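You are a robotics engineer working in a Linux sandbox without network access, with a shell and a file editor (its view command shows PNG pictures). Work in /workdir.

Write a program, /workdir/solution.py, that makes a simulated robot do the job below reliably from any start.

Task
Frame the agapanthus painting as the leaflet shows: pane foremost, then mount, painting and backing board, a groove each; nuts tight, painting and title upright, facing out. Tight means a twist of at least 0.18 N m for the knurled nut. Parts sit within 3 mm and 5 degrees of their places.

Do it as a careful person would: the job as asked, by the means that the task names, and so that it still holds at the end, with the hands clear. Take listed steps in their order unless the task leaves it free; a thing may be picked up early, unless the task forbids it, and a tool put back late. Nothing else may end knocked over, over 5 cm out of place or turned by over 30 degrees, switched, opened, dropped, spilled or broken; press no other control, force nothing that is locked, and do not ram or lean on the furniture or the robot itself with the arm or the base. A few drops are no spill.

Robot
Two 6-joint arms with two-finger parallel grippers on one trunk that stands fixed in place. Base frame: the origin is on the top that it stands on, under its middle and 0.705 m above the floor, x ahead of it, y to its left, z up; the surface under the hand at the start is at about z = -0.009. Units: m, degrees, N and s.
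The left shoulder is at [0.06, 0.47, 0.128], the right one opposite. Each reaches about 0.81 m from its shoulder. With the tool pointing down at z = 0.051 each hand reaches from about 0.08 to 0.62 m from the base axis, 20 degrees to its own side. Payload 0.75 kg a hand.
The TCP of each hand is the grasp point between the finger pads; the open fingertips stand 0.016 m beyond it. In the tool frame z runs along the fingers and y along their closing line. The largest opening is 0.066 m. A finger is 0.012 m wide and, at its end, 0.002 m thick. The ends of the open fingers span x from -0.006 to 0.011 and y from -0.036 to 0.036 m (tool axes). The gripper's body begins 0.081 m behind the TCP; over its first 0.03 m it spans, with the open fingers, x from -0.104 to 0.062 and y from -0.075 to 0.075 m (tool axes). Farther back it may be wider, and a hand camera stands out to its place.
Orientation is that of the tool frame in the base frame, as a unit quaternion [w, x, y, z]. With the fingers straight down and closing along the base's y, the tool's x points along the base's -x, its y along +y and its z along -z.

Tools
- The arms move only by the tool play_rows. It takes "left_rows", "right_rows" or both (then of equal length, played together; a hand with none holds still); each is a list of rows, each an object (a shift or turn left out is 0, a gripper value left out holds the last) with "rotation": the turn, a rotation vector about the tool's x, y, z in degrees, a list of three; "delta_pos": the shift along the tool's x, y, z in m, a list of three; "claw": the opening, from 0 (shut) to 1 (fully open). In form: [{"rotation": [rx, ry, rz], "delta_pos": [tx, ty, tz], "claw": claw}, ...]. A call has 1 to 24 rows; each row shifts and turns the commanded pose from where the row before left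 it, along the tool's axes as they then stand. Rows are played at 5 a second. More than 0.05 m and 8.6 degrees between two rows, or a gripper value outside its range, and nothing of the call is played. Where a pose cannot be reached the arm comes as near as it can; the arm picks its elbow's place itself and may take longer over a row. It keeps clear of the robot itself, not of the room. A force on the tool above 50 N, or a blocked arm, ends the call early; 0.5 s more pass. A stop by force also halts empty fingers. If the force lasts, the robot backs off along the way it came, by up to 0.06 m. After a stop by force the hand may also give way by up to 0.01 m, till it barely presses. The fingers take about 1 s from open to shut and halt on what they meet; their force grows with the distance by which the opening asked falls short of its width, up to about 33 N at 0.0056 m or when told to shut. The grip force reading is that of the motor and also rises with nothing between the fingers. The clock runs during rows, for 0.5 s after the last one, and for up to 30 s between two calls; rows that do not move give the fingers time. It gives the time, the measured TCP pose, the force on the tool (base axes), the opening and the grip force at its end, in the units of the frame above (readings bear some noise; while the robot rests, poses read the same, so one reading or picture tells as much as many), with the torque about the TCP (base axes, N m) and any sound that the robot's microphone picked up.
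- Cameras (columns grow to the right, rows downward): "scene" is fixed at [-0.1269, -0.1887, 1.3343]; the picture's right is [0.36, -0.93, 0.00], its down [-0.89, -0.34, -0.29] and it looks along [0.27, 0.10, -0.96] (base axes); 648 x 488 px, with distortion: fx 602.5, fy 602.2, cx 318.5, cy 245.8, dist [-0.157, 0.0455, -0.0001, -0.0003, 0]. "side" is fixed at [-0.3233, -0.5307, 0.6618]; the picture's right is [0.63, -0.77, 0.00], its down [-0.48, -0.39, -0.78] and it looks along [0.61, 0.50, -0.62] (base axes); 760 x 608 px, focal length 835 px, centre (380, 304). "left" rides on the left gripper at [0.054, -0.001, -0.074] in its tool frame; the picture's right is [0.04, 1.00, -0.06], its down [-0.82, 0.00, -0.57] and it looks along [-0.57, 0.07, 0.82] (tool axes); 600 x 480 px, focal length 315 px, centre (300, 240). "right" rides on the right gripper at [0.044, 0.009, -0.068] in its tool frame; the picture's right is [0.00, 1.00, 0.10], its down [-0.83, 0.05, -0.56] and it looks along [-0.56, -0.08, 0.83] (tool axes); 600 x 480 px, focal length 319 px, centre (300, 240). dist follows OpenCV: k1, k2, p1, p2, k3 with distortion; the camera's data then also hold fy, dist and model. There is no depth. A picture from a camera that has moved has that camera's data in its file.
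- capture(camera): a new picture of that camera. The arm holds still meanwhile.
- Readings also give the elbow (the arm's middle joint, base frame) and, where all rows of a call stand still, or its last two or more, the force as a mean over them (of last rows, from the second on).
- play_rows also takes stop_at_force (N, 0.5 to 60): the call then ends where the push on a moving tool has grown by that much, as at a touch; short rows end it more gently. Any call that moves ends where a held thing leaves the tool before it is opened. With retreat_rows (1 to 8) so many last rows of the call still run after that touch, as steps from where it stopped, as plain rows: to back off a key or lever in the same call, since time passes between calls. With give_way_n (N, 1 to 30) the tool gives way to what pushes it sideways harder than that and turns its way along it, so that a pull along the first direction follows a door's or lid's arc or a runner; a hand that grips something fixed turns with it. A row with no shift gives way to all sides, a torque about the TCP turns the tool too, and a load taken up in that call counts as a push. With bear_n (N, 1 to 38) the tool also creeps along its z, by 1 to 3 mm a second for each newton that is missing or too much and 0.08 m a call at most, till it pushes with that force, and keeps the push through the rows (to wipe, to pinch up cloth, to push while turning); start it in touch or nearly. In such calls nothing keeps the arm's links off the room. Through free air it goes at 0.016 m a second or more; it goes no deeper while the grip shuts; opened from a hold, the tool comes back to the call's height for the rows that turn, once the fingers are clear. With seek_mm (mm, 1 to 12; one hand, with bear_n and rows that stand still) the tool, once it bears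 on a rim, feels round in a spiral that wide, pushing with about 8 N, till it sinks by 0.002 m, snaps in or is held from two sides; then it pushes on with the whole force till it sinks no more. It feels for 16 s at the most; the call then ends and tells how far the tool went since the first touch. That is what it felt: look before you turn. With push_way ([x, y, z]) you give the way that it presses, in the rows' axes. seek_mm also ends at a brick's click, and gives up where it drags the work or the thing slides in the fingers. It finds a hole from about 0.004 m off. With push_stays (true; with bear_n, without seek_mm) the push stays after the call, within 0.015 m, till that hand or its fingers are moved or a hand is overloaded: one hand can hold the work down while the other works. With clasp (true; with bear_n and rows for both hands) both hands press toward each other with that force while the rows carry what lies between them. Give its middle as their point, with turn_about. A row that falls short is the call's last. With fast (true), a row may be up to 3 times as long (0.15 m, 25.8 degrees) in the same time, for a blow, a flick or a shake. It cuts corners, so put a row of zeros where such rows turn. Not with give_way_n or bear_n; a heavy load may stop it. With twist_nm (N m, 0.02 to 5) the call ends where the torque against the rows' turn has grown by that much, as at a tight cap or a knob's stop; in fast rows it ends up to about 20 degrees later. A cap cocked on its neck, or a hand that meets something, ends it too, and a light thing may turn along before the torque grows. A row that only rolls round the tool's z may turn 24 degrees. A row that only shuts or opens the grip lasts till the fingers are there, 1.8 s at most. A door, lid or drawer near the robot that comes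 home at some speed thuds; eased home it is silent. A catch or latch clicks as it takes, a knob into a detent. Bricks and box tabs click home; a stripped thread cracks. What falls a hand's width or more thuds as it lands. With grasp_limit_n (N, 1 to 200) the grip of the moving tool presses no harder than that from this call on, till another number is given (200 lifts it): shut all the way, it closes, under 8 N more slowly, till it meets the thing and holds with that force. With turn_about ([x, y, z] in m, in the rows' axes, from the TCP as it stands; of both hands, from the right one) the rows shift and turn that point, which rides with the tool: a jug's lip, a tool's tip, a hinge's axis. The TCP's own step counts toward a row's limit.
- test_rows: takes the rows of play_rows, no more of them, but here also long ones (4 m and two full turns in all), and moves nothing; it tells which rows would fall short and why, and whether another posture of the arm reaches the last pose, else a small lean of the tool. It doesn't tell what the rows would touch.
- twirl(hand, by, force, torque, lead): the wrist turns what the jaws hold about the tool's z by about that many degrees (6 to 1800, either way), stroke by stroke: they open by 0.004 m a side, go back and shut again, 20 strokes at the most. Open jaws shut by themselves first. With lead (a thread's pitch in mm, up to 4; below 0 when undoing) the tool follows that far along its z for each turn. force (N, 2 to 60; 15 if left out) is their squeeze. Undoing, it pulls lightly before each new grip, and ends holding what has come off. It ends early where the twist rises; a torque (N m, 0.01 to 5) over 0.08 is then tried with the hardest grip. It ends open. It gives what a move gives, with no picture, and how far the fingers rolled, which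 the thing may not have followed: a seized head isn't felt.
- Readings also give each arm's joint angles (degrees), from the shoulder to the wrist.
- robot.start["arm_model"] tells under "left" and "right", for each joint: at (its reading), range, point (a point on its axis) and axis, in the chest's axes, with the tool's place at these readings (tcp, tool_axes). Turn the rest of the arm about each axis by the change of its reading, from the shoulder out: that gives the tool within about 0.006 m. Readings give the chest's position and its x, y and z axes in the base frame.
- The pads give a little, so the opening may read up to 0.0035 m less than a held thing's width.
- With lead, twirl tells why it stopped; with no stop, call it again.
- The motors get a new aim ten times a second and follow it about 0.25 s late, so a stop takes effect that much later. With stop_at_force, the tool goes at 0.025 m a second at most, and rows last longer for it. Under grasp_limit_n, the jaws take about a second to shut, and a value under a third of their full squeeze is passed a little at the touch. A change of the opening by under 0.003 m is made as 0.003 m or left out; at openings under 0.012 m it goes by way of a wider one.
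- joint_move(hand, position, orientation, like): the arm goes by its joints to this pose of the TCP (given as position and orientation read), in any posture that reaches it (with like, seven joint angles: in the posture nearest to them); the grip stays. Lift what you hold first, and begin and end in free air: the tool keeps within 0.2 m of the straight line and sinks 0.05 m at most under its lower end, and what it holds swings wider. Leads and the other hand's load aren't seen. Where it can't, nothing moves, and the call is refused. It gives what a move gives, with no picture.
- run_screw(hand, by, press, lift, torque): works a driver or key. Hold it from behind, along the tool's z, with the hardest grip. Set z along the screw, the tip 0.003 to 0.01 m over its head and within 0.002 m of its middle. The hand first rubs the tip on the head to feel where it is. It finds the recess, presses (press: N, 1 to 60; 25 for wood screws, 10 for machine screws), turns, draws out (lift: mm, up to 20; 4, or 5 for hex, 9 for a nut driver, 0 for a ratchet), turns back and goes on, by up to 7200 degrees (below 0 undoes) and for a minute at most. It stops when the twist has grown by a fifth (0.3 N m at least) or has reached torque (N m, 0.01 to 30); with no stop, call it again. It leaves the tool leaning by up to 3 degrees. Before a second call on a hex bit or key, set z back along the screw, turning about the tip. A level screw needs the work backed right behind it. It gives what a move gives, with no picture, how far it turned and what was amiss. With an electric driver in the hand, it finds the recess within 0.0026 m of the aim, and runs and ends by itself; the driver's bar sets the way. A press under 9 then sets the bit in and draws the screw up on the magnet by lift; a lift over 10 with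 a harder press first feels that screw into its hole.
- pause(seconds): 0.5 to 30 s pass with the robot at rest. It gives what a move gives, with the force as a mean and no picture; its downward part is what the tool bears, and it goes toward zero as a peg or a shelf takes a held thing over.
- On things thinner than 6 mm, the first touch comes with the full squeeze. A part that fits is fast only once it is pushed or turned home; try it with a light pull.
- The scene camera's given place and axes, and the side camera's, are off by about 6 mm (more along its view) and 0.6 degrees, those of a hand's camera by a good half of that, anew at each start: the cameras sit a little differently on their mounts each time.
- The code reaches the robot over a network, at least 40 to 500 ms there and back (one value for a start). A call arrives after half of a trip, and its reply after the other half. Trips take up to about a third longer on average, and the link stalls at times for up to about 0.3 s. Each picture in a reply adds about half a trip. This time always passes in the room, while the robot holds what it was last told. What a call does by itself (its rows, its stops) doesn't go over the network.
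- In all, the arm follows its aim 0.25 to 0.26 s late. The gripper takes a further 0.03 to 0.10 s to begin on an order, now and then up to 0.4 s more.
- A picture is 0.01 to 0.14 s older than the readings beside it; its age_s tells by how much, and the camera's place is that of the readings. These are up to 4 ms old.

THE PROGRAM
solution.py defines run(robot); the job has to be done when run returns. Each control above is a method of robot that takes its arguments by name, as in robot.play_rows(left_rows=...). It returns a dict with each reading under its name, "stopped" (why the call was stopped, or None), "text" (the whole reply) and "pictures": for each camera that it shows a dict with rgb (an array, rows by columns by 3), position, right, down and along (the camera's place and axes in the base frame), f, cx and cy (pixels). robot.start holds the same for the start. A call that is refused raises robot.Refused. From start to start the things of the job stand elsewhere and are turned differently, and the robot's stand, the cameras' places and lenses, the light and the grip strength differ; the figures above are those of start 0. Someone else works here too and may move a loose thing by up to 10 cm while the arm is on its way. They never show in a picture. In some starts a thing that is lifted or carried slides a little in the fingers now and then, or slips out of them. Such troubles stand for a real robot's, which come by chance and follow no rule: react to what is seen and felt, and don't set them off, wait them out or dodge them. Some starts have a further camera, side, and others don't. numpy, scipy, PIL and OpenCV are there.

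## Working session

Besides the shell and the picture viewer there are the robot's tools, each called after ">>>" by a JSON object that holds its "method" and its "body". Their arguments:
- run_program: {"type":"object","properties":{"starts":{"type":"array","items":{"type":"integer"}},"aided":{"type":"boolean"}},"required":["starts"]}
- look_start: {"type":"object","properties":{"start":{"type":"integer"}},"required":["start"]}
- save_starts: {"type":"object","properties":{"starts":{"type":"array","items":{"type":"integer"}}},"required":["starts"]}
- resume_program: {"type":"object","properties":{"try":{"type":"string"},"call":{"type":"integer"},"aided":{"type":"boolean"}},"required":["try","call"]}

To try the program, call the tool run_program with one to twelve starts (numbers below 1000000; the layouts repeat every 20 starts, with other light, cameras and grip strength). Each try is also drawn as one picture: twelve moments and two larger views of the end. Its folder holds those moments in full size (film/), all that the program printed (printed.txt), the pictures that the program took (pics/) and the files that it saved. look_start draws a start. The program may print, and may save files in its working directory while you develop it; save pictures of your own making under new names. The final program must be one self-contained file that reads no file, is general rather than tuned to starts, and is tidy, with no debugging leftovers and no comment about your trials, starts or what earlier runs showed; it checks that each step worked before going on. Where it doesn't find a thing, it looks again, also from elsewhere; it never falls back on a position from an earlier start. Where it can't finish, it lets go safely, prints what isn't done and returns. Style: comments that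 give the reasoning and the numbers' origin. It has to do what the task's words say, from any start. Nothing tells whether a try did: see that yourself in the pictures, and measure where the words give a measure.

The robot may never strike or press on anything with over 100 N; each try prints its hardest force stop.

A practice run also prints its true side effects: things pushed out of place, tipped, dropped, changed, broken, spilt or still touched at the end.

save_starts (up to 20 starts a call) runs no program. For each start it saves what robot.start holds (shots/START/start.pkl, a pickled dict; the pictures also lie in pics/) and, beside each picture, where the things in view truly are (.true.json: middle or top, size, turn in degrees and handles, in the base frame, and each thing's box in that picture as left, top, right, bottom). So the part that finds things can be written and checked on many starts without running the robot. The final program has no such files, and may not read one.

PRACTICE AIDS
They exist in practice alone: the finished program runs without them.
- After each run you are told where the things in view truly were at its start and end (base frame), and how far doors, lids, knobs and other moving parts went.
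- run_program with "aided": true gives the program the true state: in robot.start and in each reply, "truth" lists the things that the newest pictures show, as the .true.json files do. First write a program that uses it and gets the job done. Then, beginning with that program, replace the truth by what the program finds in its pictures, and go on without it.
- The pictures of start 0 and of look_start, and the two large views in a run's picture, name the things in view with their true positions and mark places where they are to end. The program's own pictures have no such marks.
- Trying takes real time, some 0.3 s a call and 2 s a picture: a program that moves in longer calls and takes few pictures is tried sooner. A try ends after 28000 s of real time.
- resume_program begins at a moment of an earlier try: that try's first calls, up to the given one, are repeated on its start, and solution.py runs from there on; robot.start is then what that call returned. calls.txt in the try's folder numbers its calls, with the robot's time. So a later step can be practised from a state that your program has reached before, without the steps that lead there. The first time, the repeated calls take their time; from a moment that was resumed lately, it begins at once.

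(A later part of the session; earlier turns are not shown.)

View /workdir/v/scene0.png

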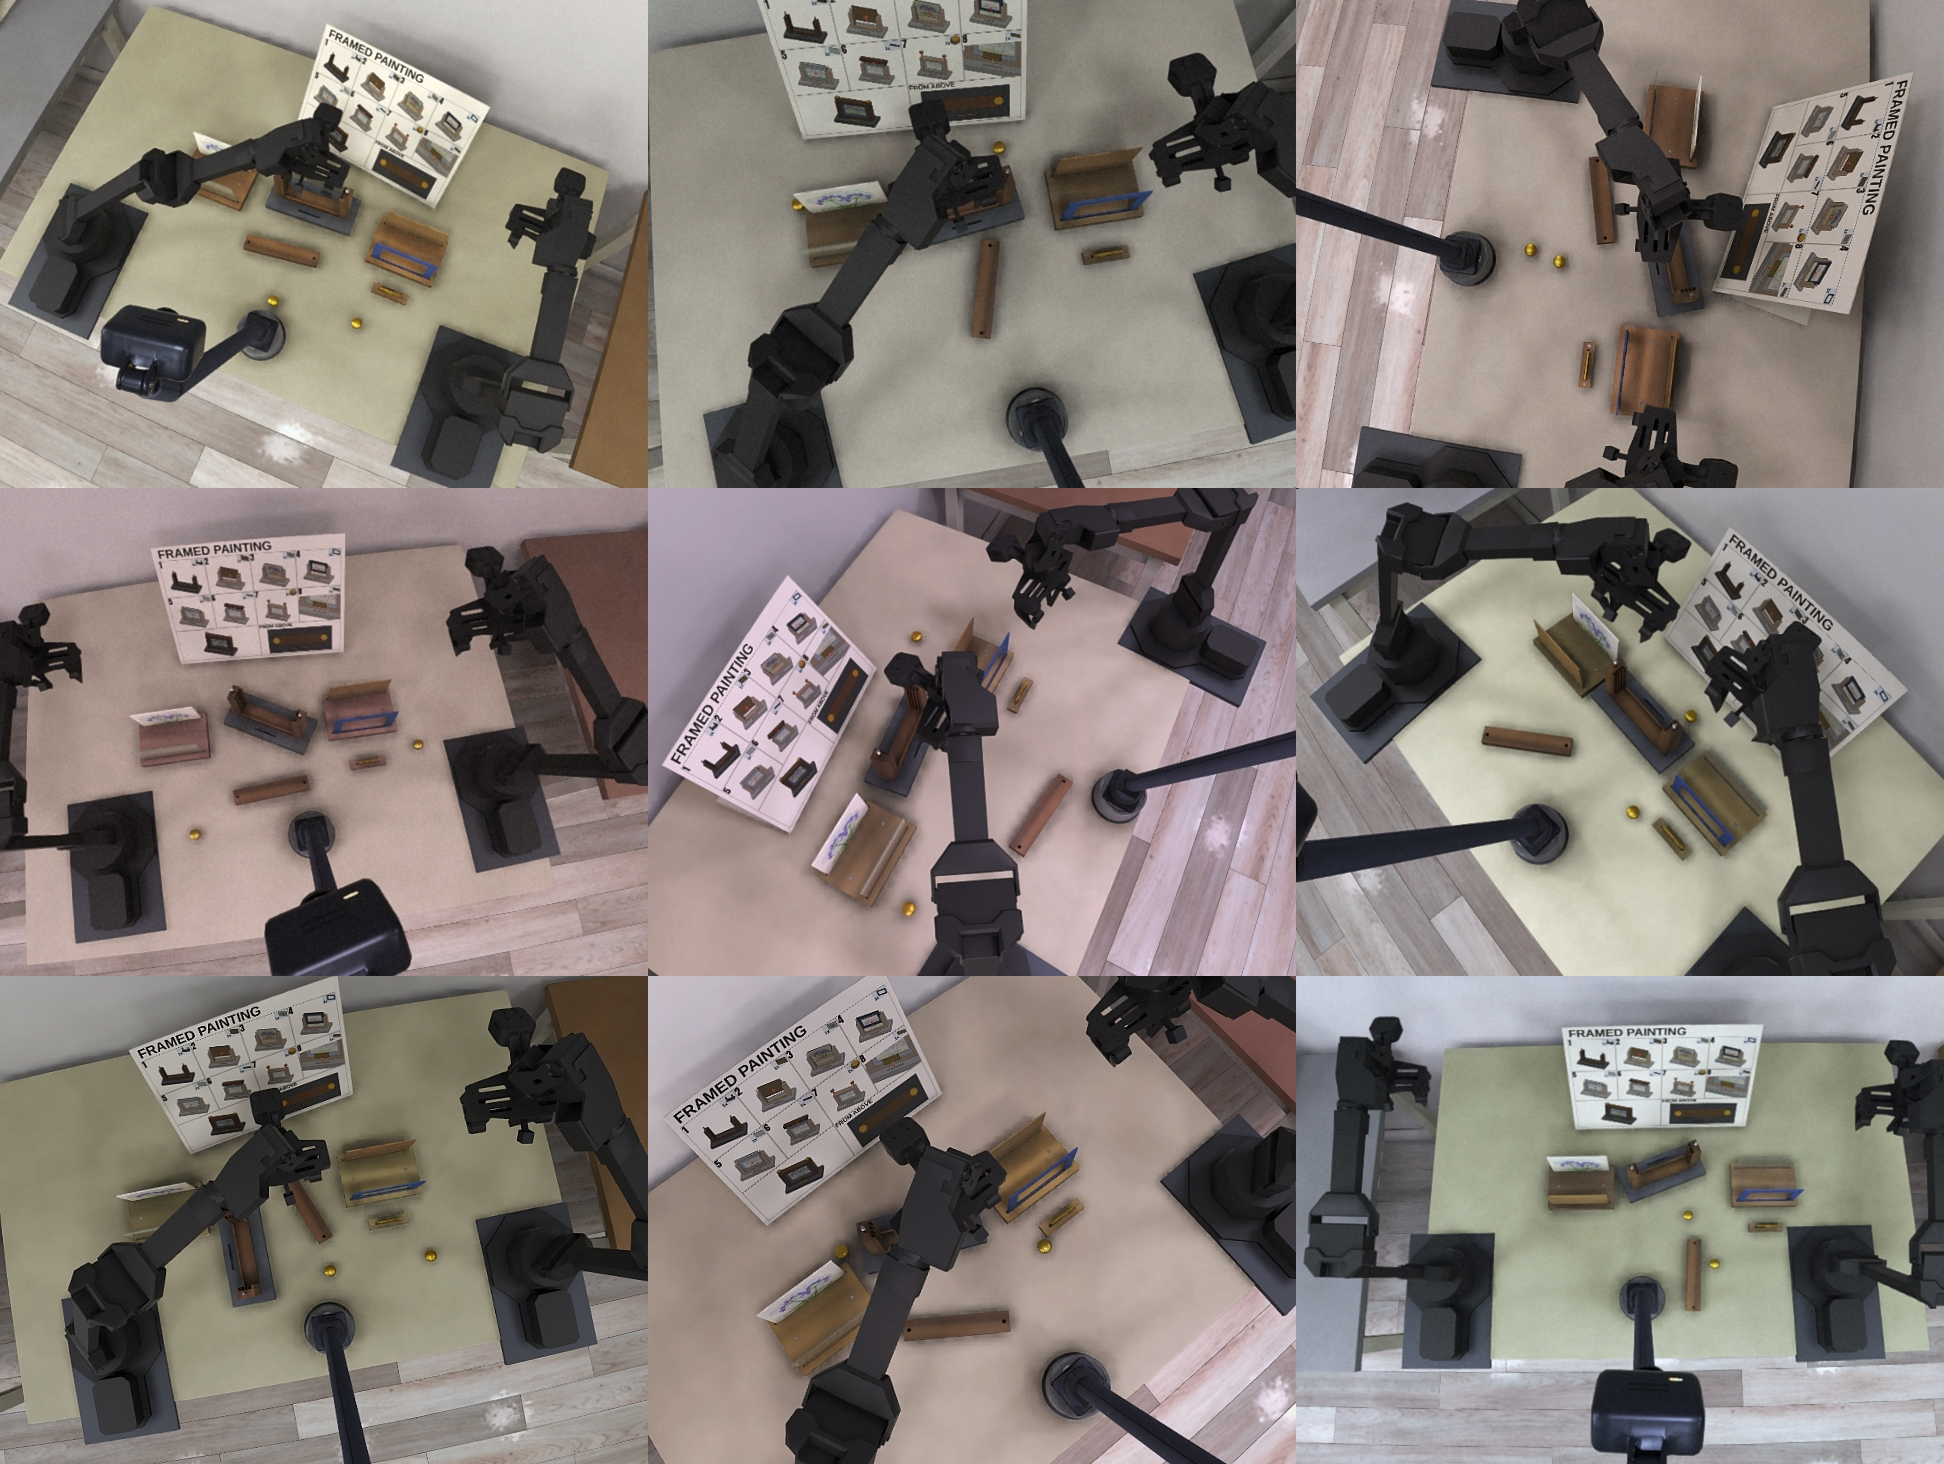

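```bash
cd /workdir && python3 -c "
import json,pickle
ab={'standing frame':'F','acrylic pane':'pane','blue window mount':'mount','agapanthus painting':'paint','backing board':'back','top rail':'rail','title plate':'title','knurled nut':'nut','framing leaflet':'leaf'}
for s in range(11,20):
    t=json.load(open(f'shots/{s}/pics/000_scene.true.json'))
    st=pickle.load(open(f'shots/{s}/start.pkl','rb'))
    print('start',s, st['left_position'], st['right_position'], st['pictures']['scene']['position'], st['pictures']['scene']['f'], list(st['pictures']))
    print('   '+' | '.join('%s %s y%d'%(ab.get(th['name'],th['name']),th['centre'][:2],th['yaw'])+(' %s'%th['size'] if 'frame' in th['name'] else '') for th in t['things']))
"
python3 -c "
import cv2,numpy as np
ims=[cv2.resize(cv2.imread(f'shots/{s}/pics/000_scene.png'),(648,488)) for s in list(range(9,20))+[0]]
cv2.imwrite(f'v/scene1.png',np.vstack([np.hstack(ims[i*3:i*3+3]) for i in range(4)]))
"
```

```text
start 11 [0.3503, 0.0573, 0.2342] [0.3445, -0.2373, 0.2344] [0.0716 0.0183 1.0035] 506.9 ['scene', 'right', 'left', 'side']
   F [0.42, 0.03] y-85 [0.221, 0.095, 0.172] | pane [0.42, -0.191] y-85 | mount [0.334, -0.199] y-85 | paint [0.377, 0.294] y-85 | back [0.288, 0.286] y-85 | rail [0.171, 0.018] y-161 | title [0.265, -0.205] y-85 | nut [0.232, 0.139] y-132 | nut [0.176, -0.294] y-117 | leaf [0.623, 0.082] y-90
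start 12 [0.3534, 0.0344, 0.2231] [0.2904, -0.2032, 0.3084] [-0.14    0.0652  0.9586] 596.6 ['scene', 'right', 'left', 'side']
   F [0.342, 0.033] y-92 [0.209, 0.09, 0.147] | pane [0.248, 0.237] y-96 | mount [0.206, -0.18] y-96 | paint [0.332, 0.228] y-96 | back [0.291, -0.189] y-96 | rail [0.099, 0.155] y69 | title [0.148, -0.175] y-96 | nut [0.145, -0.046] y-85 | nut [0.216, 0.08] y-100 | leaf [0.507, -0.097] y-86
start 13 [0.3473, 0.0713, 0.2323] [0.3948, -0.3698, 0.2339] [-0.0618  0.207   1.3263] 602.5 ['scene', 'right', 'left', 'side']
   F [0.389, 0.049] y63 [0.21, 0.091, 0.15] | pane [0.275, 0.279] y-85 | mount [0.314, -0.16] y-85 | paint [0.361, 0.287] y-85 | back [0.398, -0.152] y-85 | rail [0.198, 0.072] y80 | title [0.253, -0.166] y-85 | nut [0.414, 0.26] y172 | nut [0.134, -0.142] y67 | leaf [0.586, 0.028] y-86
start 14 [0.2893, 0.0242, 0.2282] [0.3269, -0.2613, 0.2819] [ 4.000e-04 -5.470e-02  9.696e-01] 473.9 ['scene', 'right', 'left', 'side']
   F [0.276, 0.073] y-89 [0.204, 0.088, 0.144] | pane [0.226, 0.274] y-88 | mount [0.242, -0.155] y-88 | paint [0.314, 0.277] y-88 | back [0.325, -0.152] y-88 | rail [0.113, 0.247] y115 | title [0.181, -0.157] y-88 | nut [0.183, -0.057] y-166 | nut [0.371, -0.087] y-15 | leaf [0.547, 0.074] y-90
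start 15 [0.331, 0.1269, 0.2261] [0.3239, -0.1433, 0.226] [-0.018   0.0147  0.9634] 436.6 ['scene', 'right', 'left', 'side']
   F [0.389, 0.117] y-112 [0.22, 0.095, 0.154] | pane [0.261, 0.369] y-94 | mount [0.226, -0.121] y-94 | paint [0.356, 0.362] y-94 | back [0.315, -0.127] y-94 | rail [0.181, 0.085] y96 | title [0.155, -0.115] y-94 | nut [0.241, 0.187] y-178 | nut [0.117, 0.204] y94 | leaf [0.601, 0.083] y-102
start 16 [0.3408, 0.0981, 0.2227] [0.3054, -0.1799, 0.269] [0.0356 0.0192 0.9553] 522.6 ['scene', 'right', 'left', 'side']
   F [0.329, 0.043] y-93 [0.217, 0.094, 0.149] | pane [0.284, 0.261] y-96 | mount [0.237, -0.171] y-96 | paint [0.377, 0.251] y-96 | back [0.323, -0.181] y-96 | rail [0.158, 0.14] y-91 | title [0.179, -0.165] y-96 | nut [0.415, 0.099] y45 | nut [0.242, 0.072] y-23 | leaf [0.532, 0.033] y-96
start 17 [0.3425, 0.0922, 0.2226] [0.3268, -0.137, 0.2444] [-0.066   0.4291  1.2651] 614.6 ['scene', 'right', 'left', 'side']
   F [0.172, 0.185] y-106 [0.202, 0.087, 0.145] | pane [0.292, 0.374] y-85 | mount [0.341, -0.107] y-85 | paint [0.379, 0.383] y-85 | back [0.42, -0.1] y-85 | rail [0.35, 0.222] y-148 | title [0.271, -0.114] y-85 | nut [0.383, 0.073] y11 | nut [0.151, -0.174] y147 | leaf [0.607, 0.118] y-93
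start 18 [0.3397, 0.1015, 0.2651] [0.3112, -0.1703, 0.25] [0.0411 0.0989 0.9721] 608.1 ['scene', 'right', 'left', 'side']
   F [0.423, 0.111] y-107 [0.216, 0.093, 0.15] | pane [0.333, 0.321] y-92 | mount [0.32, -0.169] y-92 | paint [0.426, 0.318] y-92 | back [0.406, -0.171] y-92 | rail [0.308, 0.089] y-95 | title [0.255, -0.167] y-92 | nut [0.257, 0.162] y-68 | nut [0.273, -0.032] y102 | leaf [0.646, 0.13] y-90
start 19 [0.3443, 0.0848, 0.23] [0.3651, -0.2045, 0.2318] [-0.0338  0.1064  1.023 ] 620.8 ['scene', 'right', 'left', 'side']
   F [0.411, 0.086] y-121 [0.226, 0.097, 0.157] | pane [0.28, 0.351] y-84 | mount [0.339, -0.151] y-84 | paint [0.376, 0.362] y-84 | back [0.429, -0.141] y-84 | rail [0.171, -0.073] y-118 | title [0.271, -0.159] y-84 | nut [0.485, 0.444] y15 | nut [0.246, 0.063] y124 | leaf [0.643, 0.151] y-88
```

View /workdir/v/scene1.png

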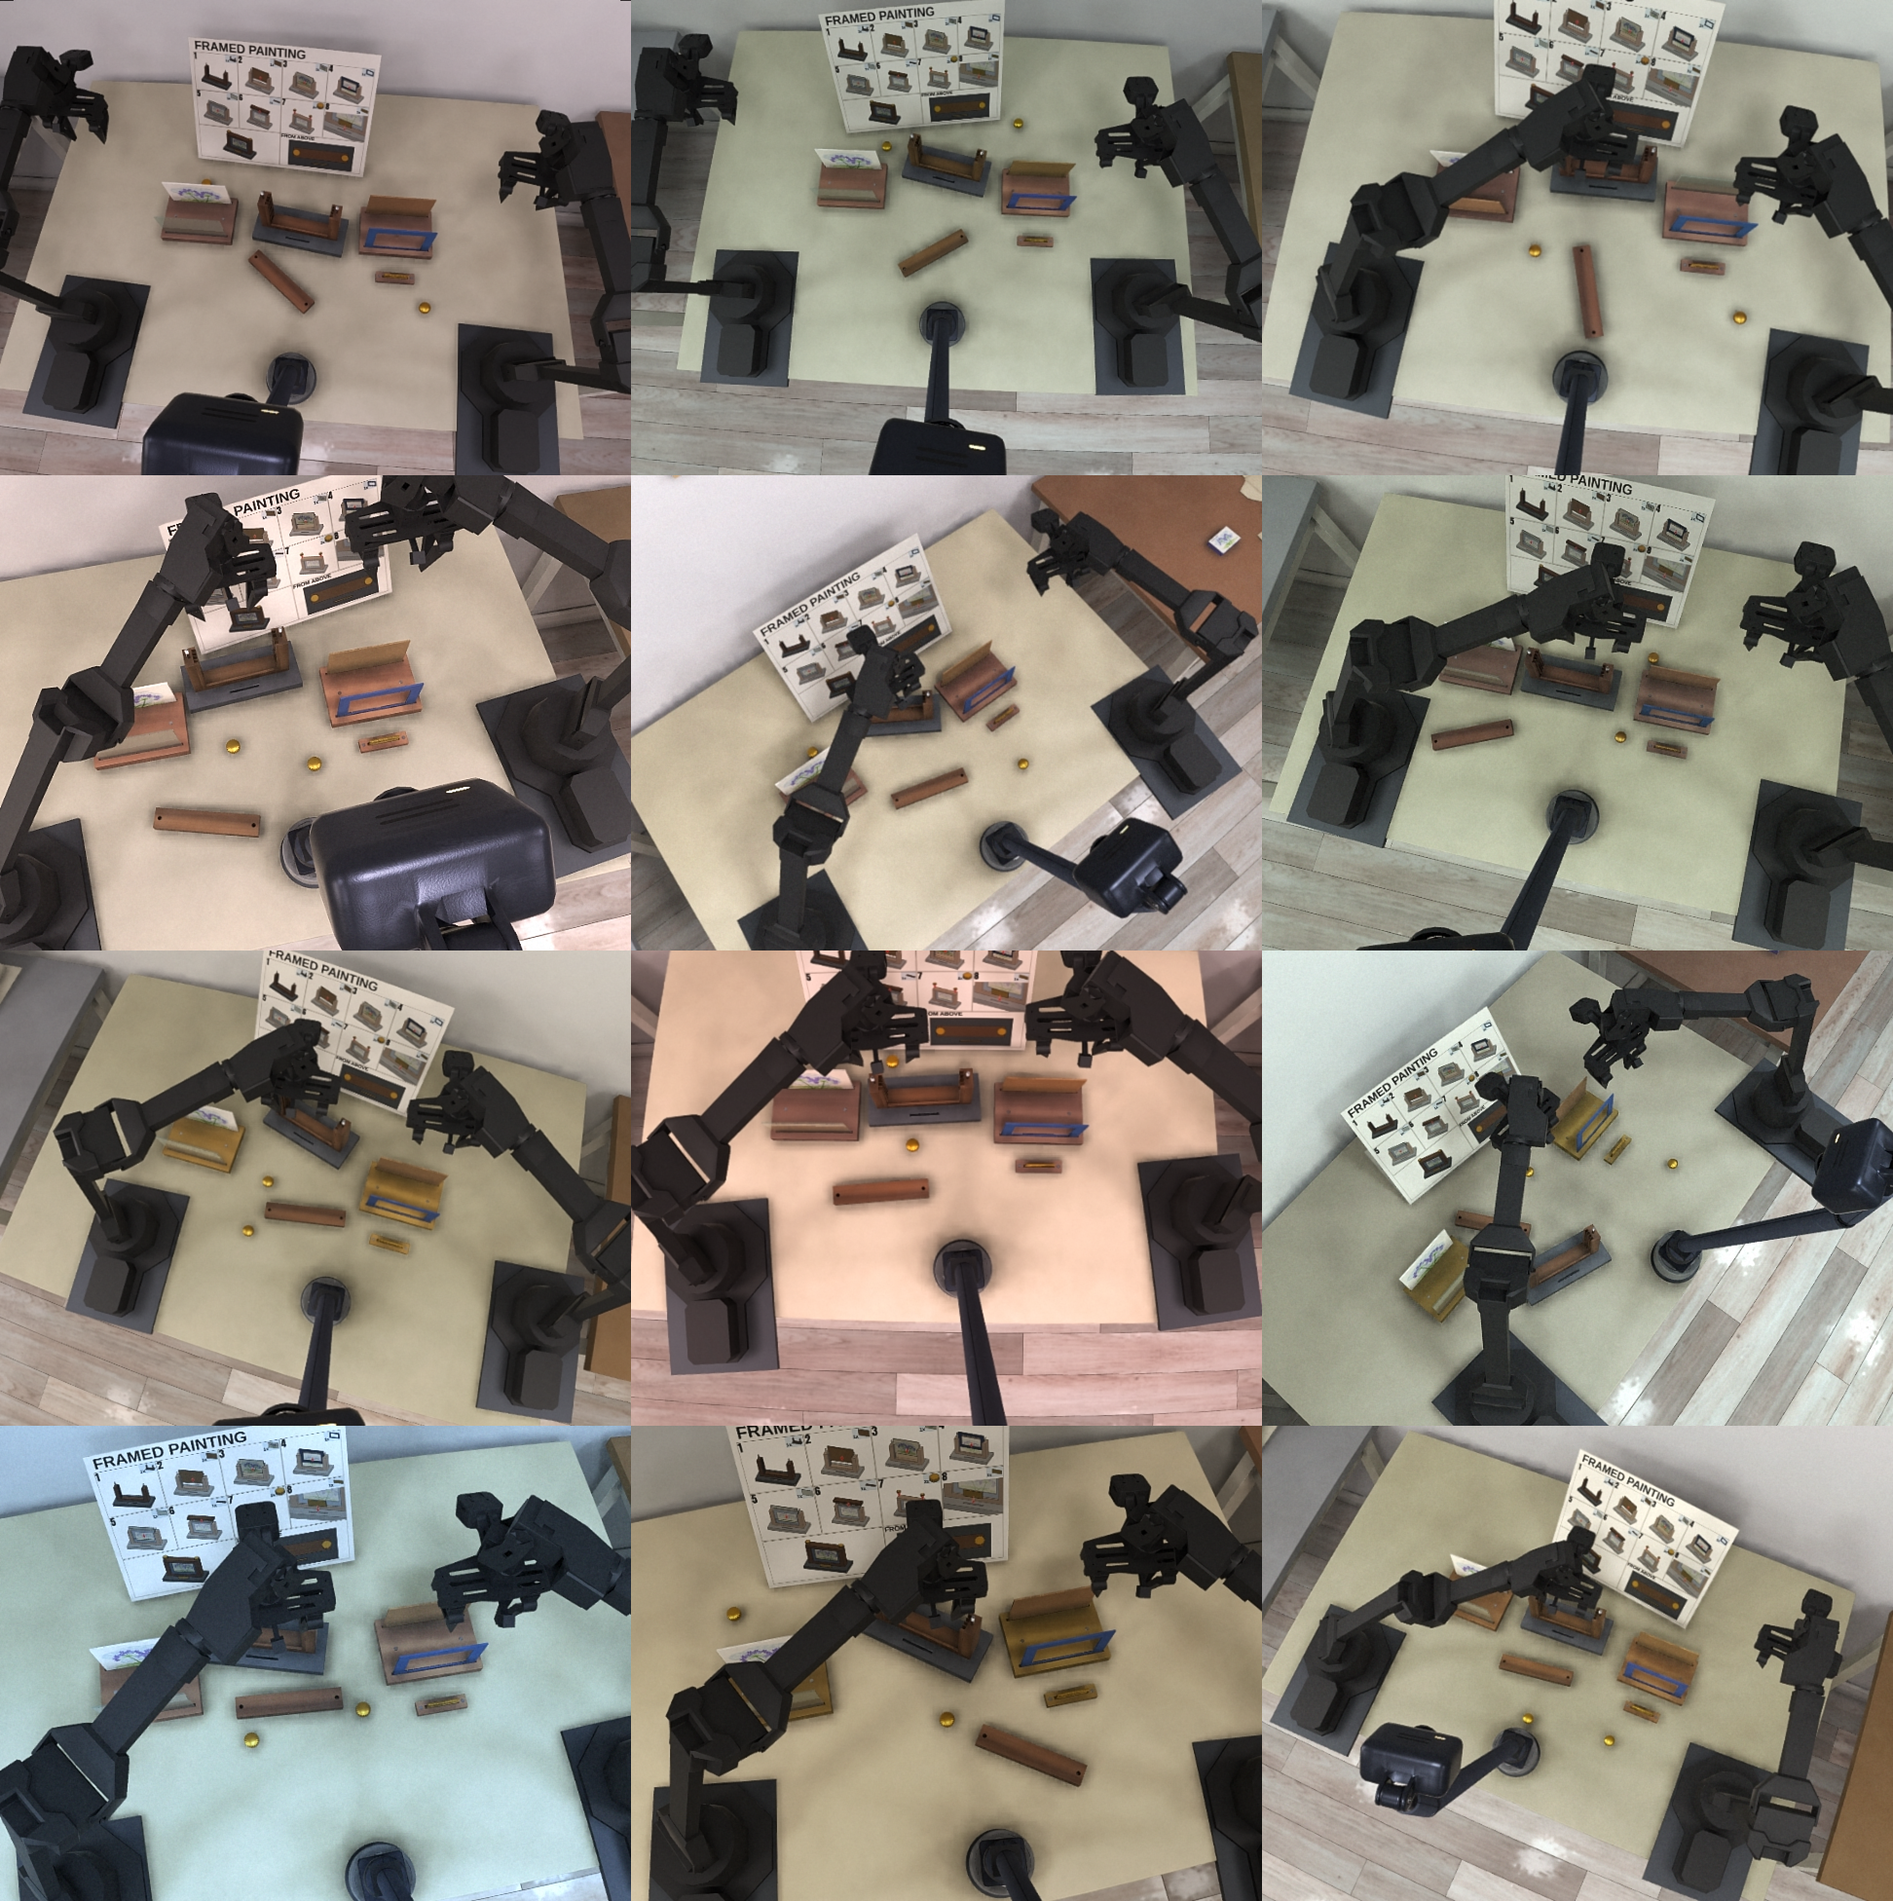

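```bash
cd /workdir && cat > solution.py <<'EOF'
import numpy as np, pickle
from scipy.spatial.transform import Rotation as Rot
def Rq(q): return Rot.from_quat([q[1],q[2],q[3],q[0]]).as_matrix()
def run(robot):
    s=robot.start
    print(s.keys()); print(s.get('truth'))
    print([a for a in dir(robot) if not a.startswith('_')])
    r=robot.play_rows(left_rows=[{'delta_pos':[0,0,0]}]*2)
    print(r['text']); print(r.keys(), r['pictures'].keys())
    for i in range(3):
        r=robot.play_rows(left_rows=[{'delta_pos':[0,0,0]}]*2)
        print(r['clock'],r['left_position'],r['left_orientation'],r['left_ft_force'])
    for d in [[0,0,-0.02],[0,0,0.02],[0.02,0,0],[-0.02,0,0],[0,0.02,0],[0,-0.02,0]]+[[0.001,0,0]]*8+[[-0.001,0,0]]*8:
        r=robot.play_rows(left_rows=[{'delta_pos':d}])
        print(d,r['clock'],r['left_position'],r['left_orientation'],r['left_ft_force'],r['left_joint angles'])
    r=robot.capture(camera='left')
    print(r['text']); print(r.keys(), {k:v for k,v in r['pictures']['left'].items() if k!='rgb'})
    r=robot.test_rows(left_rows=[{'rotation':[0,0,90]},{'delta_pos':[0,0,-0.4]}])
    print(r)
    r=robot.pause(seconds=0.5)
    print(r['text'])
EOF
```

```text
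(no output)
```

>>> {"method": "run_program", "body": {"starts": [0], "aided": true}}

```text
start 0: the program ran to its end; ended at 22 s after 29 calls; force stops 0; side effects: none; picture: runs/002_start0/film.png
truly, at the start (base frame, m): standing frame middle [0.329, 0.005, 0.072], turned -89.0 degrees; acrylic pane middle [0.265, 0.241, 0.049], turned -91.0 degrees; blue window mount middle [0.259, -0.235, 0.049], turned -91.0 degrees; agapanthus painting middle [0.354, 0.239, 0.049], turned -91.0 degrees; backing board middle [0.339, -0.237, 0.049], turned -91.0 degrees; top rail middle [0.196, 0.031, 0.0], turned -83.0 degrees; title plate middle [0.194, -0.234, 0.007], turned -91.0 degrees; knurled nut middle [0.083, 0.004, 0.0], turned 54.0 degrees; knurled nut middle [0.103, -0.188, 0.0], turned -159.0 degrees; framing leaflet middle [0.552, -0.088, 0.122], turned -100.0 degrees
truly, at the end (base frame, m): standing frame middle [0.329, 0.005, 0.072], turned -89.0 degrees; acrylic pane middle [0.265, 0.241, 0.049], turned -91.0 degrees; blue window mount middle [0.259, -0.235, 0.049], turned -91.0 degrees; agapanthus painting middle [0.354, 0.239, 0.049], turned -91.0 degrees; backing board middle [0.339, -0.237, 0.049], turned -91.0 degrees; top rail middle [0.196, 0.031, 0.0], turned -83.0 degrees; title plate middle [0.194, -0.234, 0.007], turned -91.0 degrees; knurled nut middle [0.083, 0.004, 0.0], turned 54.0 degrees; knurled nut middle [0.103, -0.188, 0.0], turned -159.0 degrees; framing leaflet middle [0.552, -0.088, 0.122], turned -100.0 degrees
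rees; no clear posture reaches the last pose from here)', 'left hand would fall short': 'row 2 (row 2: the arm is stretched; short by 0.378 m and 0.0 degrees; no clear posture reaches the last pose from here)', 'truth': [{'name': 'standing frame', 'centre': [0.329, 0.005, 0.072], 'size': [0.207, 0.089, 0.162], 'yaw': -89.0, 'tilt': 0, 'foot_top_z': [-0.009, 0.153]}, {'name': 'acrylic pane', 'centre': [0.265, 0.241, 0.049], 'size': [0.141, 0.003, 0.106], 'yaw': -91.0, 'tilt': 2, 'foot_top_z': [-0.004, 0.102]}, {'name': 'blue window mount', 'centre': [0.259, -0.235, 0.049], 'size': [0.141, 0.003, 0.106], 'yaw': -91.0, 'tilt': 2, 'foot_top_z': [-0.004, 0.102]}, {'name': 'agapanthus painting', 'centre': [0.354, 0.239, 0.049], 'size': [0.141, 0.003, 0.106], 'yaw': -91.0, 'tilt': 3, 'foot_top_z': [-0.004, 0.102]}, {'name': 'backing board', 'centre': [0.339, -0.237, 0.049], 'size': [0.141, 0.003, 0.106], 'yaw': -91.0, 'tilt': 2, 'foot_top_z': [-0.004, 0.102]}, {'name': 'top rail', 'centre': [0.196, 0.031, 0.0], 'size': [0.173, 0.034, 0.018], 'yaw': -83.0, 'tilt': 0, 'foot_top_z': [-0.009, 0.009]}, {'name': 'title plate', 'centre': [0.194, -0.234, 0.007], 'size': [0.053, 0.003, 0.024], 'yaw': -91.0, 'tilt': 0, 'foot_top_z': [-0.005, 0.019]}, {'name': 'knurled nut', 'centre': [0.083, 0.004, 0.0], 'size': [0.023, 0.023, 0.018], 'yaw': 54.0, 'tilt': 0, 'foot_top_z': [-0.009, 0.009]}, {'name': 'knurled nut', 'centre': [0.103, -0.188, 0.0], 'size': [0.023, 0.023, 0.018], 'yaw': -159.0, 'tilt': 0, 'foot_top_z': [-0.009, 0.009]}, {'name': 'framing leaflet', 'centre': [0.552, -0.088, 0.122], 'size': [0.388, 0.19, 0.263], 'yaw': -100.0, 'tilt': 0, 'foot_top_z': [-0.009, 0.254]}], 'pictures': {}}
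clock: 21.9
left_position: [0.2876, 0.0008, 0.2124]
left_orientation: [-0.001, 0.0, 1.0, 0.004]
left_ft_force: [-9.0, 18.9, -8.2]
left_mean force: [-9.28, 18.53, -8.93]
left_moment: [-0.19, -0.14, 0.06]
left_gripper_width: 0.066
left_grip_force: 0.0
left_joint angles: [64.1, 39.5, 0.0, 32.9, 0.0, 108.0, 64.1]
left_elbow: [0.1632, 0.2569, 0.3208]
right_position: [0.2994, -0.444, 0.2817]
right_orientation: [-0.004, 0.0, 1.0, 0.0]
right_ft_force: [-1.0, 0.3, -1.9]
right_mean force: [-1.67, 0.24, -1.44]
right_moment: [-0.05, -0.17, -0.04]
right_gripper_width: 0.066
right_grip_force: 0.0
right_joint angles: [6.2, -21.1, 0.0, 101.2, 0.1, 100.5, 6.1]
right_elbow: [0.0079, -0.476, 0.429]
chest position: [-0.0, -0.0001, 0.128]
chest axes: [[1.0, 0.0, 0.0], [0.0, 1.0, 0.0], [0.0, 0.0, 1.0]]
```

```bash
cd /workdir && ls -R runs | head -40; grep -v "^\[{" runs/002_start0/printed.txt | cut -c1-700 | head -120; cat runs/002_start0/calls.txt | head -10
```

```text
runs:
002_start0

runs/002_start0:
calls.txt
film
film.png
pics
printed.txt
solution.py

runs/002_start0/film:
00_0s.png
01_0s.png
02_5s.png
03_5s.png
04_11s.png
05_11s.png
06_16s.png
07_16s.png
08_22s.png
09_22s.png
10_22s.png
11_22s.png

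runs/002_start0/pics:
000_left.json
000_left.png
000_right.json
000_right.png
000_scene.json
000_scene.png
000_side.json
000_side.png
030_left.json
030_left.png
dict_keys(['stopped', 'text', 'clock', 'left_position', 'left_orientation', 'left_ft_force', 'left_moment', 'left_gripper_width', 'left_grip_force', 'left_joint angles', 'left_elbow', 'right_position', 'right_orientation', 'right_ft_force', 'right_moment', 'right_gripper_width', 'right_grip_force', 'right_joint angles', 'right_elbow', 'chest position', 'chest axes', 'truth', 'pictures', 'arm_model'])
['Refused', 'start']
clock: 1.0
left_position: [0.2905, -0.0018, 0.2241]
left_orientation: [-0.003, 0.001, 1.0, 0.008]
left_ft_force: [-1.8, 5.5, -2.2]
left_mean force: [-1.91, 4.12, -2.0]
left_moment: [-0.15, -0.15, 0.01]
left_gripper_width: 0.066
left_grip_force: 0.0
left_joint angles: [64.0, 47.6, 0.0, 15.3, 0.0, 118.2, 63.9]
left_elbow: [0.1751, 0.2351, 0.2872]
right_position: [0.2994, -0.444, 0.2817]
right_orientation: [-0.004, 0.0, 1.0, 0.0]
right_ft_force: [-1.9, 0.6, -2.2]
right_mean force: [-1.11, 0.22, -1.54]
right_moment: [-0.02, -0.16, -0.03]
right_gripper_width: 0.066
right_grip_force: 0.0
right_joint angles: [6.2, -21.1, 0.0, 101.2, 0.1, 100.5, 6.1]
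right_elbow: [0.0079, -0.476, 0.429]
left joints allow a turn about the tool's z of: [230.0, -110.0]
chest position: [-0.0, -0.0001, 0.128]
chest axes: [[1.0, 0.0, 0.0], [0.0, 1.0, 0.0], [0.0, 0.0, 1.0]]
dict_keys(['stopped', 'text', 'clock', 'left_position', 'left_orientation', 'left_ft_force', 'left_mean force', 'left_moment', 'left_gripper_width', 'left_grip_force', 'left_joint angles', 'left_elbow', 'right_position', 'right_orientation', 'right_ft_force', 'right_mean force', 'right_moment', 'right_gripper_width', 'right_grip_force', 'right_joint angles', 'right_elbow', "left joints allow a turn about the tool's z of", 'chest position', 'chest axes', 'truth', 'pictures']) dict_keys([])
1.9 [0.2905, -0.0018, 0.2241] [-0.003, 0.001, 1.0, 0.008] [-2.5, 5.3, -2.6]
2.9 [0.2905, -0.0018, 0.2241] [-0.003, 0.001, 1.0, 0.008] [-2.0, 5.2, -3.9]
3.8 [0.2905, -0.0018, 0.2241] [-0.003, 0.001, 1.0, 0.008] [-2.9, 5.2, -2.7]
[0, 0, -0.02] 4.7 [0.29, -0.0012, 0.2263] [-0.003, 0.001, 1.0, 0.007] [0.6, -0.5, 1.4] [64.0, 47.5, 0.0, 14.8, 0.0, 118.5, 63.9]
[0, 0, 0.02] 5.5 [0.2909, -0.0029, 0.1919] [-0.009, 0.001, 1.0, 0.018] [10.8, -19.8, 6.3] [64.0, 42.2, 0.0, 32.0, 0.0, 108.1, 63.9]
[0.02, 0, 0] 6.2 [0.2712, -0.0013, 0.1937] [-0.007, 0.001, 1.0, 0.018] [8.1, -19.8, 7.3] [65.9, 37.8, 0.0, 39.7, 0.0, 104.7, 65.7]
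[-0.02, 0, 0] 7.0 [0.2872, 0.0012, 0.2107] [-0.001, 0.0, 1.0, 0.003] [-8.8, 17.6, -8.0] [64.2, 39.1, 0.0, 34.1, 0.0, 107.3, 64.2]
[0, 0.02, 0] 7.8 [0.2895, 0.0173, 0.1949] [-0.008, -0.001, 1.0, 0.017] [9.0, -18.7, 5.9] [63.1, 34.8, 0.0, 44.8, 0.0, 102.5, 63.1]
[0, -0.02, 0] 8.5 [0.2903, 0.0034, 0.2098] [-0.001, 0.001, 1.0, 0.003] [-7.8, 17.6, -7.9] [63.7, 38.7, 0.0, 35.0, 0.0, 106.8, 63.6]
[0.001, 0, 0] 9.3 [0.2901, 0.0026, 0.2103] [-0.001, 0.001, 1.0, 0.003] [-8.2, 18.4, -9.1] [63.8, 39.1, 0.0, 34.0, 0.0, 107.3, 63.7]
[0.001, 0, 0] 10.0 [0.2891, 0.0018, 0.2105] [-0.001, 0.001, 1.0, 0.003] [-2.9, 8.2, -2.1] [63.9, 39.1, 0.0, 34.0, 0.0, 107.3, 63.8]
[0.001, 0, 0] 10.8 [0.289, 0.0018, 0.2105] [-0.001, 0.001, 1.0, 0.003] [-4.0, 6.5, -2.4] [64.0, 39.1, 0.0, 34.0, 0.0, 107.3, 63.8]
[0.001, 0, 0] 11.5 [0.2877, 0.0014, 0.2105] [-0.002, 0.001, 1.0, 0.003] [2.0, -3.1, 2.6] [64.1, 39.1, 0.0, 34.0, 0.0, 107.3, 64.0]
[0.001, 0, 0] 12.3 [0.2865, 0.0011, 0.21] [-0.002, 0.001, 1.0, 0.004] [3.1, -7.9, 5.5] [64.2, 39.2, 0.0, 34.1, 0.0, 107.3, 64.1]
[0.001, 0, 0] 13.0 [0.2853, 0.0003, 0.2098] [-0.002, 0.001, 1.0, 0.004] [-3.2, 9.4, -3.4] [64.4, 39.1, 0.0, 34.1, 0.0, 107.3, 64.2]
[0.001, 0, 0] 13.9 [0.2849, 0.0006, 0.2089] [-0.003, 0.001, 1.0, 0.006] [-4.1, 11.7, -5.4] [64.4, 39.1, 0.0, 34.3, 0.0, 107.3, 64.3]
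[0.001, 0, 0] 14.7 [0.2836, 0.0003, 0.2085] [-0.003, 0.001, 1.0, 0.007] [5.6, -10.3, 6.4] [64.5, 39.2, 0.0, 34.3, 0.0, 107.4, 64.4]
[-0.001, 0, 0] 15.4 [0.2838, 0.0003, 0.2072] [-0.003, 0.001, 1.0, 0.008] [5.1, -11.4, 6.6] [64.5, 39.2, 0.0, 34.7, 0.0, 107.2, 64.4]
[-0.001, 0, 0] 16.2 [0.2838, 0.0004, 0.2072] [-0.003, 0.001, 1.0, 0.008] [-4.4, 8.6, -3.5] [64.5, 39.2, 0.0, 34.7, 0.0, 107.2, 64.4]
[-0.001, 0, 0] 16.9 [0.284, 0.0005, 0.2072] [-0.003, 0.001, 1.0, 0.008] [-6.5, 10.1, -5.6] [64.5, 39.1, 0.0, 34.7, 0.0, 107.2, 64.4]
[-0.001, 0, 0] 17.7 [0.2841, 0.0005, 0.2086] [-0.003, 0.001, 1.0, 0.007] [-7.5, 14.3, -7.6] [64.5, 39.1, 0.0, 34.4, 0.0, 107.4, 64.4]
[-0.001, 0, 0] 18.5 [0.2852, 0.0007, 0.2126] [-0.001, 0.0, 1.0, 0.004] [-8.7, 17.9, -8.5] [64.4, 39.1, 0.0, 33.6, 0.0, 107.7, 64.3]
[-0.001, 0, 0] 19.2 [0.2852, 0.0006, 0.2126] [-0.001, 0.0, 1.0, 0.004] [-9.6, 18.2, -9.2] [64.4, 39.1, 0.0, 33.6, 0.0, 107.7, 64.3]
[-0.001, 0, 0] 20.0 [0.2876, 0.0008, 0.2124] [-0.001, 0.0, 1.0, 0.004] [-9.2, 17.9, -8.4] [64.1, 39.5, 0.0, 32.9, 0.0, 108.0, 64.1]
[-0.001, 0, 0] 20.7 [0.2876, 0.0008, 0.2124] [-0.001, 0.0, 1.0, 0.004] [-10.2, 18.4, -8.6] [64.1, 39.5, 0.0, 32.9, 0.0, 108.0, 64.1]
taken
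dict_keys(['stopped', 'text', 'taken', 'truth', 'pictures']) {'position': array([ 0.2351, -0.0004,  0.2879]), 'right': array([-0.0405,  0.9968,  0.0686]), 'down': array([ 0.8248, -0.0053,  0.5654]), 'along': array([ 0.564 ,  0.0795, -0.8219]), 'f': 314.9, 'cx': 300.0, 'cy': 240.0, 'age_s': 0.036}
{'stopped': None, 'text': 'left hand would fall short: row 2 (row 2: the arm is stretched; short by 0.378 m and 0.0 degrees; no clear posture reaches the last pose from here)', 'left hand would fall short': 'row 2 (row 2: the arm is stretched; short by 0.378 m and 0.0 degrees; no clear posture reaches the last pose from here)', 'truth': [{'name': 'standing frame', 'centre': [0.329, 0.005, 0.072], 'size': [0.207, 0.089, 0.162], 'yaw': -89.0, 'tilt': 0, 'foot_top_z': [-0.009, 0.153]}, {'name': 'acrylic pane', 'centre': [0.265, 0.241, 0.049], 'size': [0.141, 0.003, 0.106], 'yaw': -91.0, 'tilt': 2, 'foot_top_z': [-0.004, 0.102]}, {'name': 'blue window mount', 'centre': [0.259, -0.235, 0.049], 's
clock: 21.9
left_position: [0.2876, 0.0008, 0.2124]
left_orientation: [-0.001, 0.0, 1.0, 0.004]
left_ft_force: [-9.0, 18.9, -8.2]
left_mean force: [-9.28, 18.53, -8.93]
left_moment: [-0.19, -0.14, 0.06]
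left_gripper_width: 0.066
left_grip_force: 0.0
left_joint angles: [64.1, 39.5, 0.0, 32.9, 0.0, 108.0, 64.1]
left_elbow: [0.1632, 0.2569, 0.3208]
right_position: [0.2994, -0.444, 0.2817]
right_orientation: [-0.004, 0.0, 1.0, 0.0]
right_ft_force: [-1.0, 0.3, -1.9]
right_mean force: [-1.67, 0.24, -1.44]
right_moment: [-0.05, -0.17, -0.04]
right_gripper_width: 0.066
right_grip_force: 0.0
right_joint angles: [6.2, -21.1, 0.0, 101.2, 0.1, 100.5, 6.1]
right_elbow: [0.0079, -0.476, 0.429]
chest position: [-0.0, -0.0001, 0.128]
chest axes: [[1.0, 0.0, 0.0], [0.0, 1.0, 0.0], [0.0, 0.0, 1.0]]
1 1.0 s play_rows
2 1.9 s play_rows
3 2.9 s play_rows
4 3.8 s play_rows
5 4.7 s play_rows
6 5.5 s play_rows
7 6.2 s play_rows
8 7.0 s play_rows
9 7.8 s play_rows
10 8.5 s play_rows
```

```bash
mkdir -p /workdir/dev && cd /workdir/dev && cat > kin0.py <<'EOF'
import numpy as np, pickle
from scipy.spatial.transform import Rotation as Rot
SIDE = {'left': 1.0, 'right': -1.0}
def Rq(q): return Rot.from_quat([q[1],q[2],q[3],q[0]]).as_matrix()
def qR(R):
    x,y,z,w=Rot.from_matrix(R).as_quat(); return [float(w),float(x),float(y),float(z)]
def rz(a): c,s=np.cos(a),np.sin(a); return np.array([[c,-s,0],[s,c,0],[0,0,1.]])
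def ry(a): c,s=np.cos(a),np.sin(a); return np.array([[c,0,s],[0,1.,0],[-s,0,c]])
def rx(a): c,s=np.cos(a),np.sin(a); return np.array([[1.,0,0],[0,c,-s],[0,s,c]])
def pose(R,p):
    T=np.eye(4); T[:3,:3]=R; T[:3,3]=p; return T
UP=np.array([0.05955,0,0.3]); FORE=0.3; HAND=0.1997
def signs(hand): s=-SIDE[hand]; return np.array([s,1,1,s,1,s])
def q_of(hand,r): return np.radians(np.delete(r[hand+'_joint angles'],2))*signs(hand)
def like(hand,q): return [float(v) for v in np.insert(np.degrees(q*signs(hand)),2,0)]
def fk(hand,q):
    R=rz(q[0])@ry(q[1]); p=np.array([0.06,0.47*SIDE[hand],0.128])+R@UP
    R=R@ry(q[2]); p=p+R[:,2]*FORE
    R=R@rz(q[3])@ry(q[4])@rz(q[5])
    return pose(R,p+R[:,2]*HAND)
def ik(hand,T,flip=False):
    w=T[:3,3]-HAND*T[:3,2]-[0.06,0.47*SIDE[hand],0.128]
    a=np.linalg.norm(UP); off=np.arctan2(UP[0],UP[2]); d=np.linalg.norm(w)
    c=(d*d-a*a-FORE*FORE)/(2*a*FORE)
    if abs(c)>1: return None
    e=np.arccos(c)
    q0=np.arctan2(w[1],w[0])
    q1=np.arctan2(np.hypot(w[0],w[1]),w[2])-np.arctan2(FORE*np.sin(e),a+FORE*np.cos(e))-off
    q2=e+off
    M=(rz(q0)@ry(q1+q2)).T@T[:3,:3]
    s=-1 if flip else 1
    return np.array([q0,q1,q2,np.arctan2(s*M[1,2],s*M[0,2]),s*np.arccos(np.clip(M[2,2],-1,1)),np.arctan2(s*M[2,1],-s*M[2,0])])
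def T_of(hand,r): return pose(Rq(r[hand+'_orientation']),r[hand+'_position'])
def row(A,B):
    D=np.linalg.inv(A)@B
    return {'delta_pos':[float(v) for v in D[:3,3]],'rotation':[float(v) for v in np.degrees(Rot.from_matrix(D[:3,:3]).as_rotvec())]}
def tool(yaw,tilt,p):
    """tool x (camera side) heading yaw; fingers lean by tilt toward that side"""
    return pose(rz(np.radians(yaw))@ry(-np.radians(tilt))@np.diag([1.,-1,-1]),p)
def cam_T(p): return pose(np.c_[p['right'],p['down'],p['along']],p['position'])
EOF
python3 - <<'EOF'
exec(open('kin0.py').read())
np.set_printoptions(precision=4,suppress=True,linewidth=200)
for s in range(20):
    st=pickle.load(open(f'../shots/{s}/start.pkl','rb'))
    for h in SIDE:
        m=st['arm_model'][h]
        q=np.radians(np.delete(m['at'],2))*signs(h)
        T=fk(h,q); C=np.linalg.inv(T)@cam_T(st['pictures'][h])
        print(s,h[0],(T[:3,3]-np.array(m['tcp'])-[0,0,.128])*1e3,np.round(np.abs(T[:3,:3].T-m['tool_axes']).max(),4),np.abs(ik(h,T)-q).max()<1e-6,'cam',C[:3,3],C[:3,2],C[:3,0],st['pictures'][h]['f'], st['pictures'][h].get('dist'))
EOF
```

```text
0 l [-0.0915  0.0468 -0.001 ] 0.0008 True cam [ 0.0525 -0.0005 -0.0756] [-0.5665  0.0743  0.8208] [ 0.0413  0.9972 -0.0617] 314.9 None
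0 r [-0.0523  0.0234 -0.0052] 0.0009 True cam [ 0.0449  0.0099 -0.0681] [-0.5596 -0.0818  0.8247] [-0.0032  0.9953  0.0966] 319.1 None
1 l [-0.1091 -0.0334  0.0538] 0.0008 True cam [ 0.0526 -0.0059 -0.0732] [-0.5887  0.0962  0.8026] [ 0.1131  0.9929 -0.0359] 297.3 None
1 r [-0.0561  0.0205 -0.0218] 0.0008 True cam [ 0.0465 -0.0004 -0.0706] [-0.6128 -0.0968  0.7843] [-0.1435  0.9896  0.0101] 297.4 None
2 l [-0.0591 -0.0585  0.0589] 0.0009 True cam [ 0.0511 -0.0073 -0.0727] [-0.5576  0.0748  0.8266] [ 0.1073  0.994  -0.0176] 285.7 None
2 r [-0.0912  0.0191 -0.0416] 0.0009 True cam [ 0.0529 -0.001  -0.0686] [-0.6432 -0.0211  0.7654] [-0.1181  0.9904 -0.072 ] 263.8 None
3 l [-0.1238 -0.0416  0.0239] 0.0009 True cam [ 0.0551 -0.0069 -0.0746] [-0.5852 -0.0102  0.8109] [0.0959 0.9921 0.0818] 283.5 None
3 r [-0.1048 -0.0785  0.039 ] 0.0007 True cam [ 0.0515  0.0056 -0.074 ] [-0.5564  0.0024  0.8309] [-0.1019  0.9922 -0.0711] 306.9 None
4 l [-0.1068  0.0253 -0.0187] 0.0009 True cam [ 0.0518  0.0003 -0.074 ] [-0.5268 -0.0107  0.8499] [0.1167 0.9895 0.0848] 316.3 None
4 r [-0.0863 -0.0224  0.0692] 0.0009 True cam [ 0.0538  0.0026 -0.0697] [-0.5327 -0.0496  0.8448] [-0.0375  0.9987  0.0351] 256.3 None
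5 l [-0.0444  0.0011 -0.0177] 0.0008 True cam [ 0.0463  0.0013 -0.0704] [-0.5938  0.0805  0.8006] [ 0.1301  0.9914 -0.0032] 288.8 None
5 r [-0.1204  0.0132  0.0708] 0.0008 True cam [ 0.0501  0.0091 -0.0729] [-0.5568 -0.0441  0.8295] [-0.0529  0.9985  0.0176] 267.7 None
6 l [-0.1424  0.0344 -0.0033] 0.0008 True cam [ 0.051  -0.0052 -0.0733] [-0.5938 -0.0004  0.8046] [-0.0071  1.     -0.0047] 308.7 None
6 r [-0.0911 -0.002  -0.0073] 0.0009 True cam [ 0.0535 -0.0005 -0.069 ] [-0.6378 -0.0852  0.7655] [-0.0093  0.9946  0.1028] 289.4 None
7 l [-0.0545 -0.0299  0.0597] 0.0008 True cam [ 0.0444 -0.0063 -0.071 ] [-0.5325  0.1029  0.8401] [ 0.0967  0.9935 -0.0603] 281.7 None
7 r [-0.0352 -0.0224  0.0286] 0.0009 True cam [ 0.0492 -0.0021 -0.0729] [-0.5306 -0.0191  0.8474] [-0.0614  0.998  -0.016 ] 299.4 None
8 l [-0.0923  0.0709  0.0495] 0.0008 True cam [ 0.0518  0.0012 -0.0757] [-0.53   -0.0294  0.8474] [-0.0388  0.9992  0.0104] 269.7 None
8 r [-0.0449 -0.0181  0.0633] 0.0008 True cam [ 0.0568 -0.0004 -0.0736] [-0.5428 -0.0421  0.8387] [-0.0924  0.9957 -0.0099] 296.5 None
9 l [-0.058   0.0181 -0.081 ] 0.0009 True cam [ 0.0476 -0.0063 -0.0751] [-0.5986  0.0339  0.8003] [0.1119 0.9929 0.0416] 267.7 None
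9 r [-0.0485 -0.035   0.0288] 0.001 True cam [ 0.0527  0.0094 -0.0705] [-0.5548 -0.0397  0.8311] [-0.0921  0.9957 -0.014 ] 301.6 None
10 l [-0.1407 -0.007   0.0278] 0.0009 True cam [ 0.048  -0.0088 -0.0728] [-0.622   0.0569  0.7808] [ 0.0063  0.9976 -0.0677] 280.0 None
10 r [-0.0266  0.0518  0.0351] 0.0008 True cam [ 0.0498  0.0049 -0.0717] [-0.6333  0.0058  0.7739] [ 0.0052  1.     -0.0033] 289.2 None
11 l [-0.0114  0.0103 -0.0614] 0.0009 True cam [ 0.0446 -0.0071 -0.0729] [-0.6342  0.0372  0.7722] [0.1    0.9944 0.0342] 295.6 None
11 r [-0.0884  0.0113  0.0638] 0.0009 True cam [ 0.0489  0.0014 -0.0712] [-0.5444 -0.0579  0.8369] [-0.0053  0.9977  0.0657] 300.2 None
12 l [-0.0365  0.0151 -0.0187] 0.0008 True cam [ 0.0446  0.0025 -0.0704] [-0.5282 -0.0158  0.849 ] [0.0982 0.992  0.0795] 292.6 None
12 r [-0.1033  0.0116  0.0494] 0.0008 True cam [ 0.05    0.0081 -0.0707] [-0.5741 -0.1039  0.8122] [-0.1679  0.9857  0.0076] 255.0 None
13 l [-0.0615  0.0127  0.0365] 0.0009 True cam [ 0.0442  0.     -0.0697] [-0.5999  0.0042  0.8001] [0.1105 0.9908 0.0776] 272.5 None
13 r [-0.0426 -0.029  -0.0156] 0.0008 True cam [ 0.0534 -0.0002 -0.0724] [-0.5669 -0.0037  0.8238] [0.036  0.9989 0.0292] 275.6 None
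14 l [-0.0443 -0.0312 -0.0025] 0.0008 True cam [ 0.0473  0.002  -0.0747] [-0.5352  0.1003  0.8388] [ 0.0818  0.9945 -0.0668] 264.3 None
14 r [-0.0545 -0.0065  0.0519] 0.0009 True cam [ 0.0483  0.007  -0.0726] [-0.5938 -0.0997  0.7984] [-0.0299  0.9943  0.1019] 301.9 None
15 l [-0.1218  0.0387  0.0511] 0.0008 True cam [ 0.0543 -0.0047 -0.0737] [-0.6357  0.0014  0.7719] [0.0315 0.9992 0.024 ] 269.4 None
15 r [-0.0429 -0.0283  0.0304] 0.0009 True cam [ 0.0472  0.0016 -0.0696] [-0.6256 -0.0504  0.7784] [-0.0031  0.9981  0.062 ] 305.7 None
16 l [-0.0552  0.0616 -0.0181] 0.0008 True cam [ 0.0473 -0.0008 -0.0725] [-0.5398 -0.02    0.8414] [0.1139 0.9888 0.0967] 312.2 None
16 r [-0.0288  0.0357 -0.0123] 0.0009 True cam [ 0.0479  0.0084 -0.0728] [-0.5589  0.0053  0.8293] [0.0237 0.9997 0.0094] 308.7 None
17 l [-0.1154 -0.0271  0.0693] 0.0009 True cam [ 0.0498  0.0006 -0.0707] [-0.6053  0.0962  0.7901] [ 0.0417  0.9952 -0.0892] 298.0 None
17 r [-0.0231  0.0178  0.0528] 0.0008 True cam [ 0.0508 -0.0019 -0.0736] [-0.6054 -0.0627  0.7934] [-0.1056  0.9944 -0.002 ] 253.7 None
18 l [ 0.0043 -0.0278  0.0606] 0.0008 True cam [ 0.0462  0.0037 -0.0706] [-0.5565  0.0901  0.8259] [ 0.1115  0.9932 -0.0331] 266.6 None
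18 r [-0.0492 -0.06   -0.0578] 0.0009 True cam [ 0.0495  0.0021 -0.0728] [-0.5374 -0.0727  0.8401] [-0.107   0.9941  0.0174] 303.4 None
19 l [-0.0615  0.0156  0.0394] 0.0009 True cam [ 0.0461 -0.0077 -0.0729] [-0.5445  0.0292  0.8382] [ 0.043   0.999  -0.0067] 319.8 None
19 r [-0.0721  0.0411  0.0061] 0.0008 True cam [ 0.0563  0.0006 -0.0732] [-0.5938 -0.0425  0.8034] [-0.0687  0.9976  0.0018] 278.7 None
```

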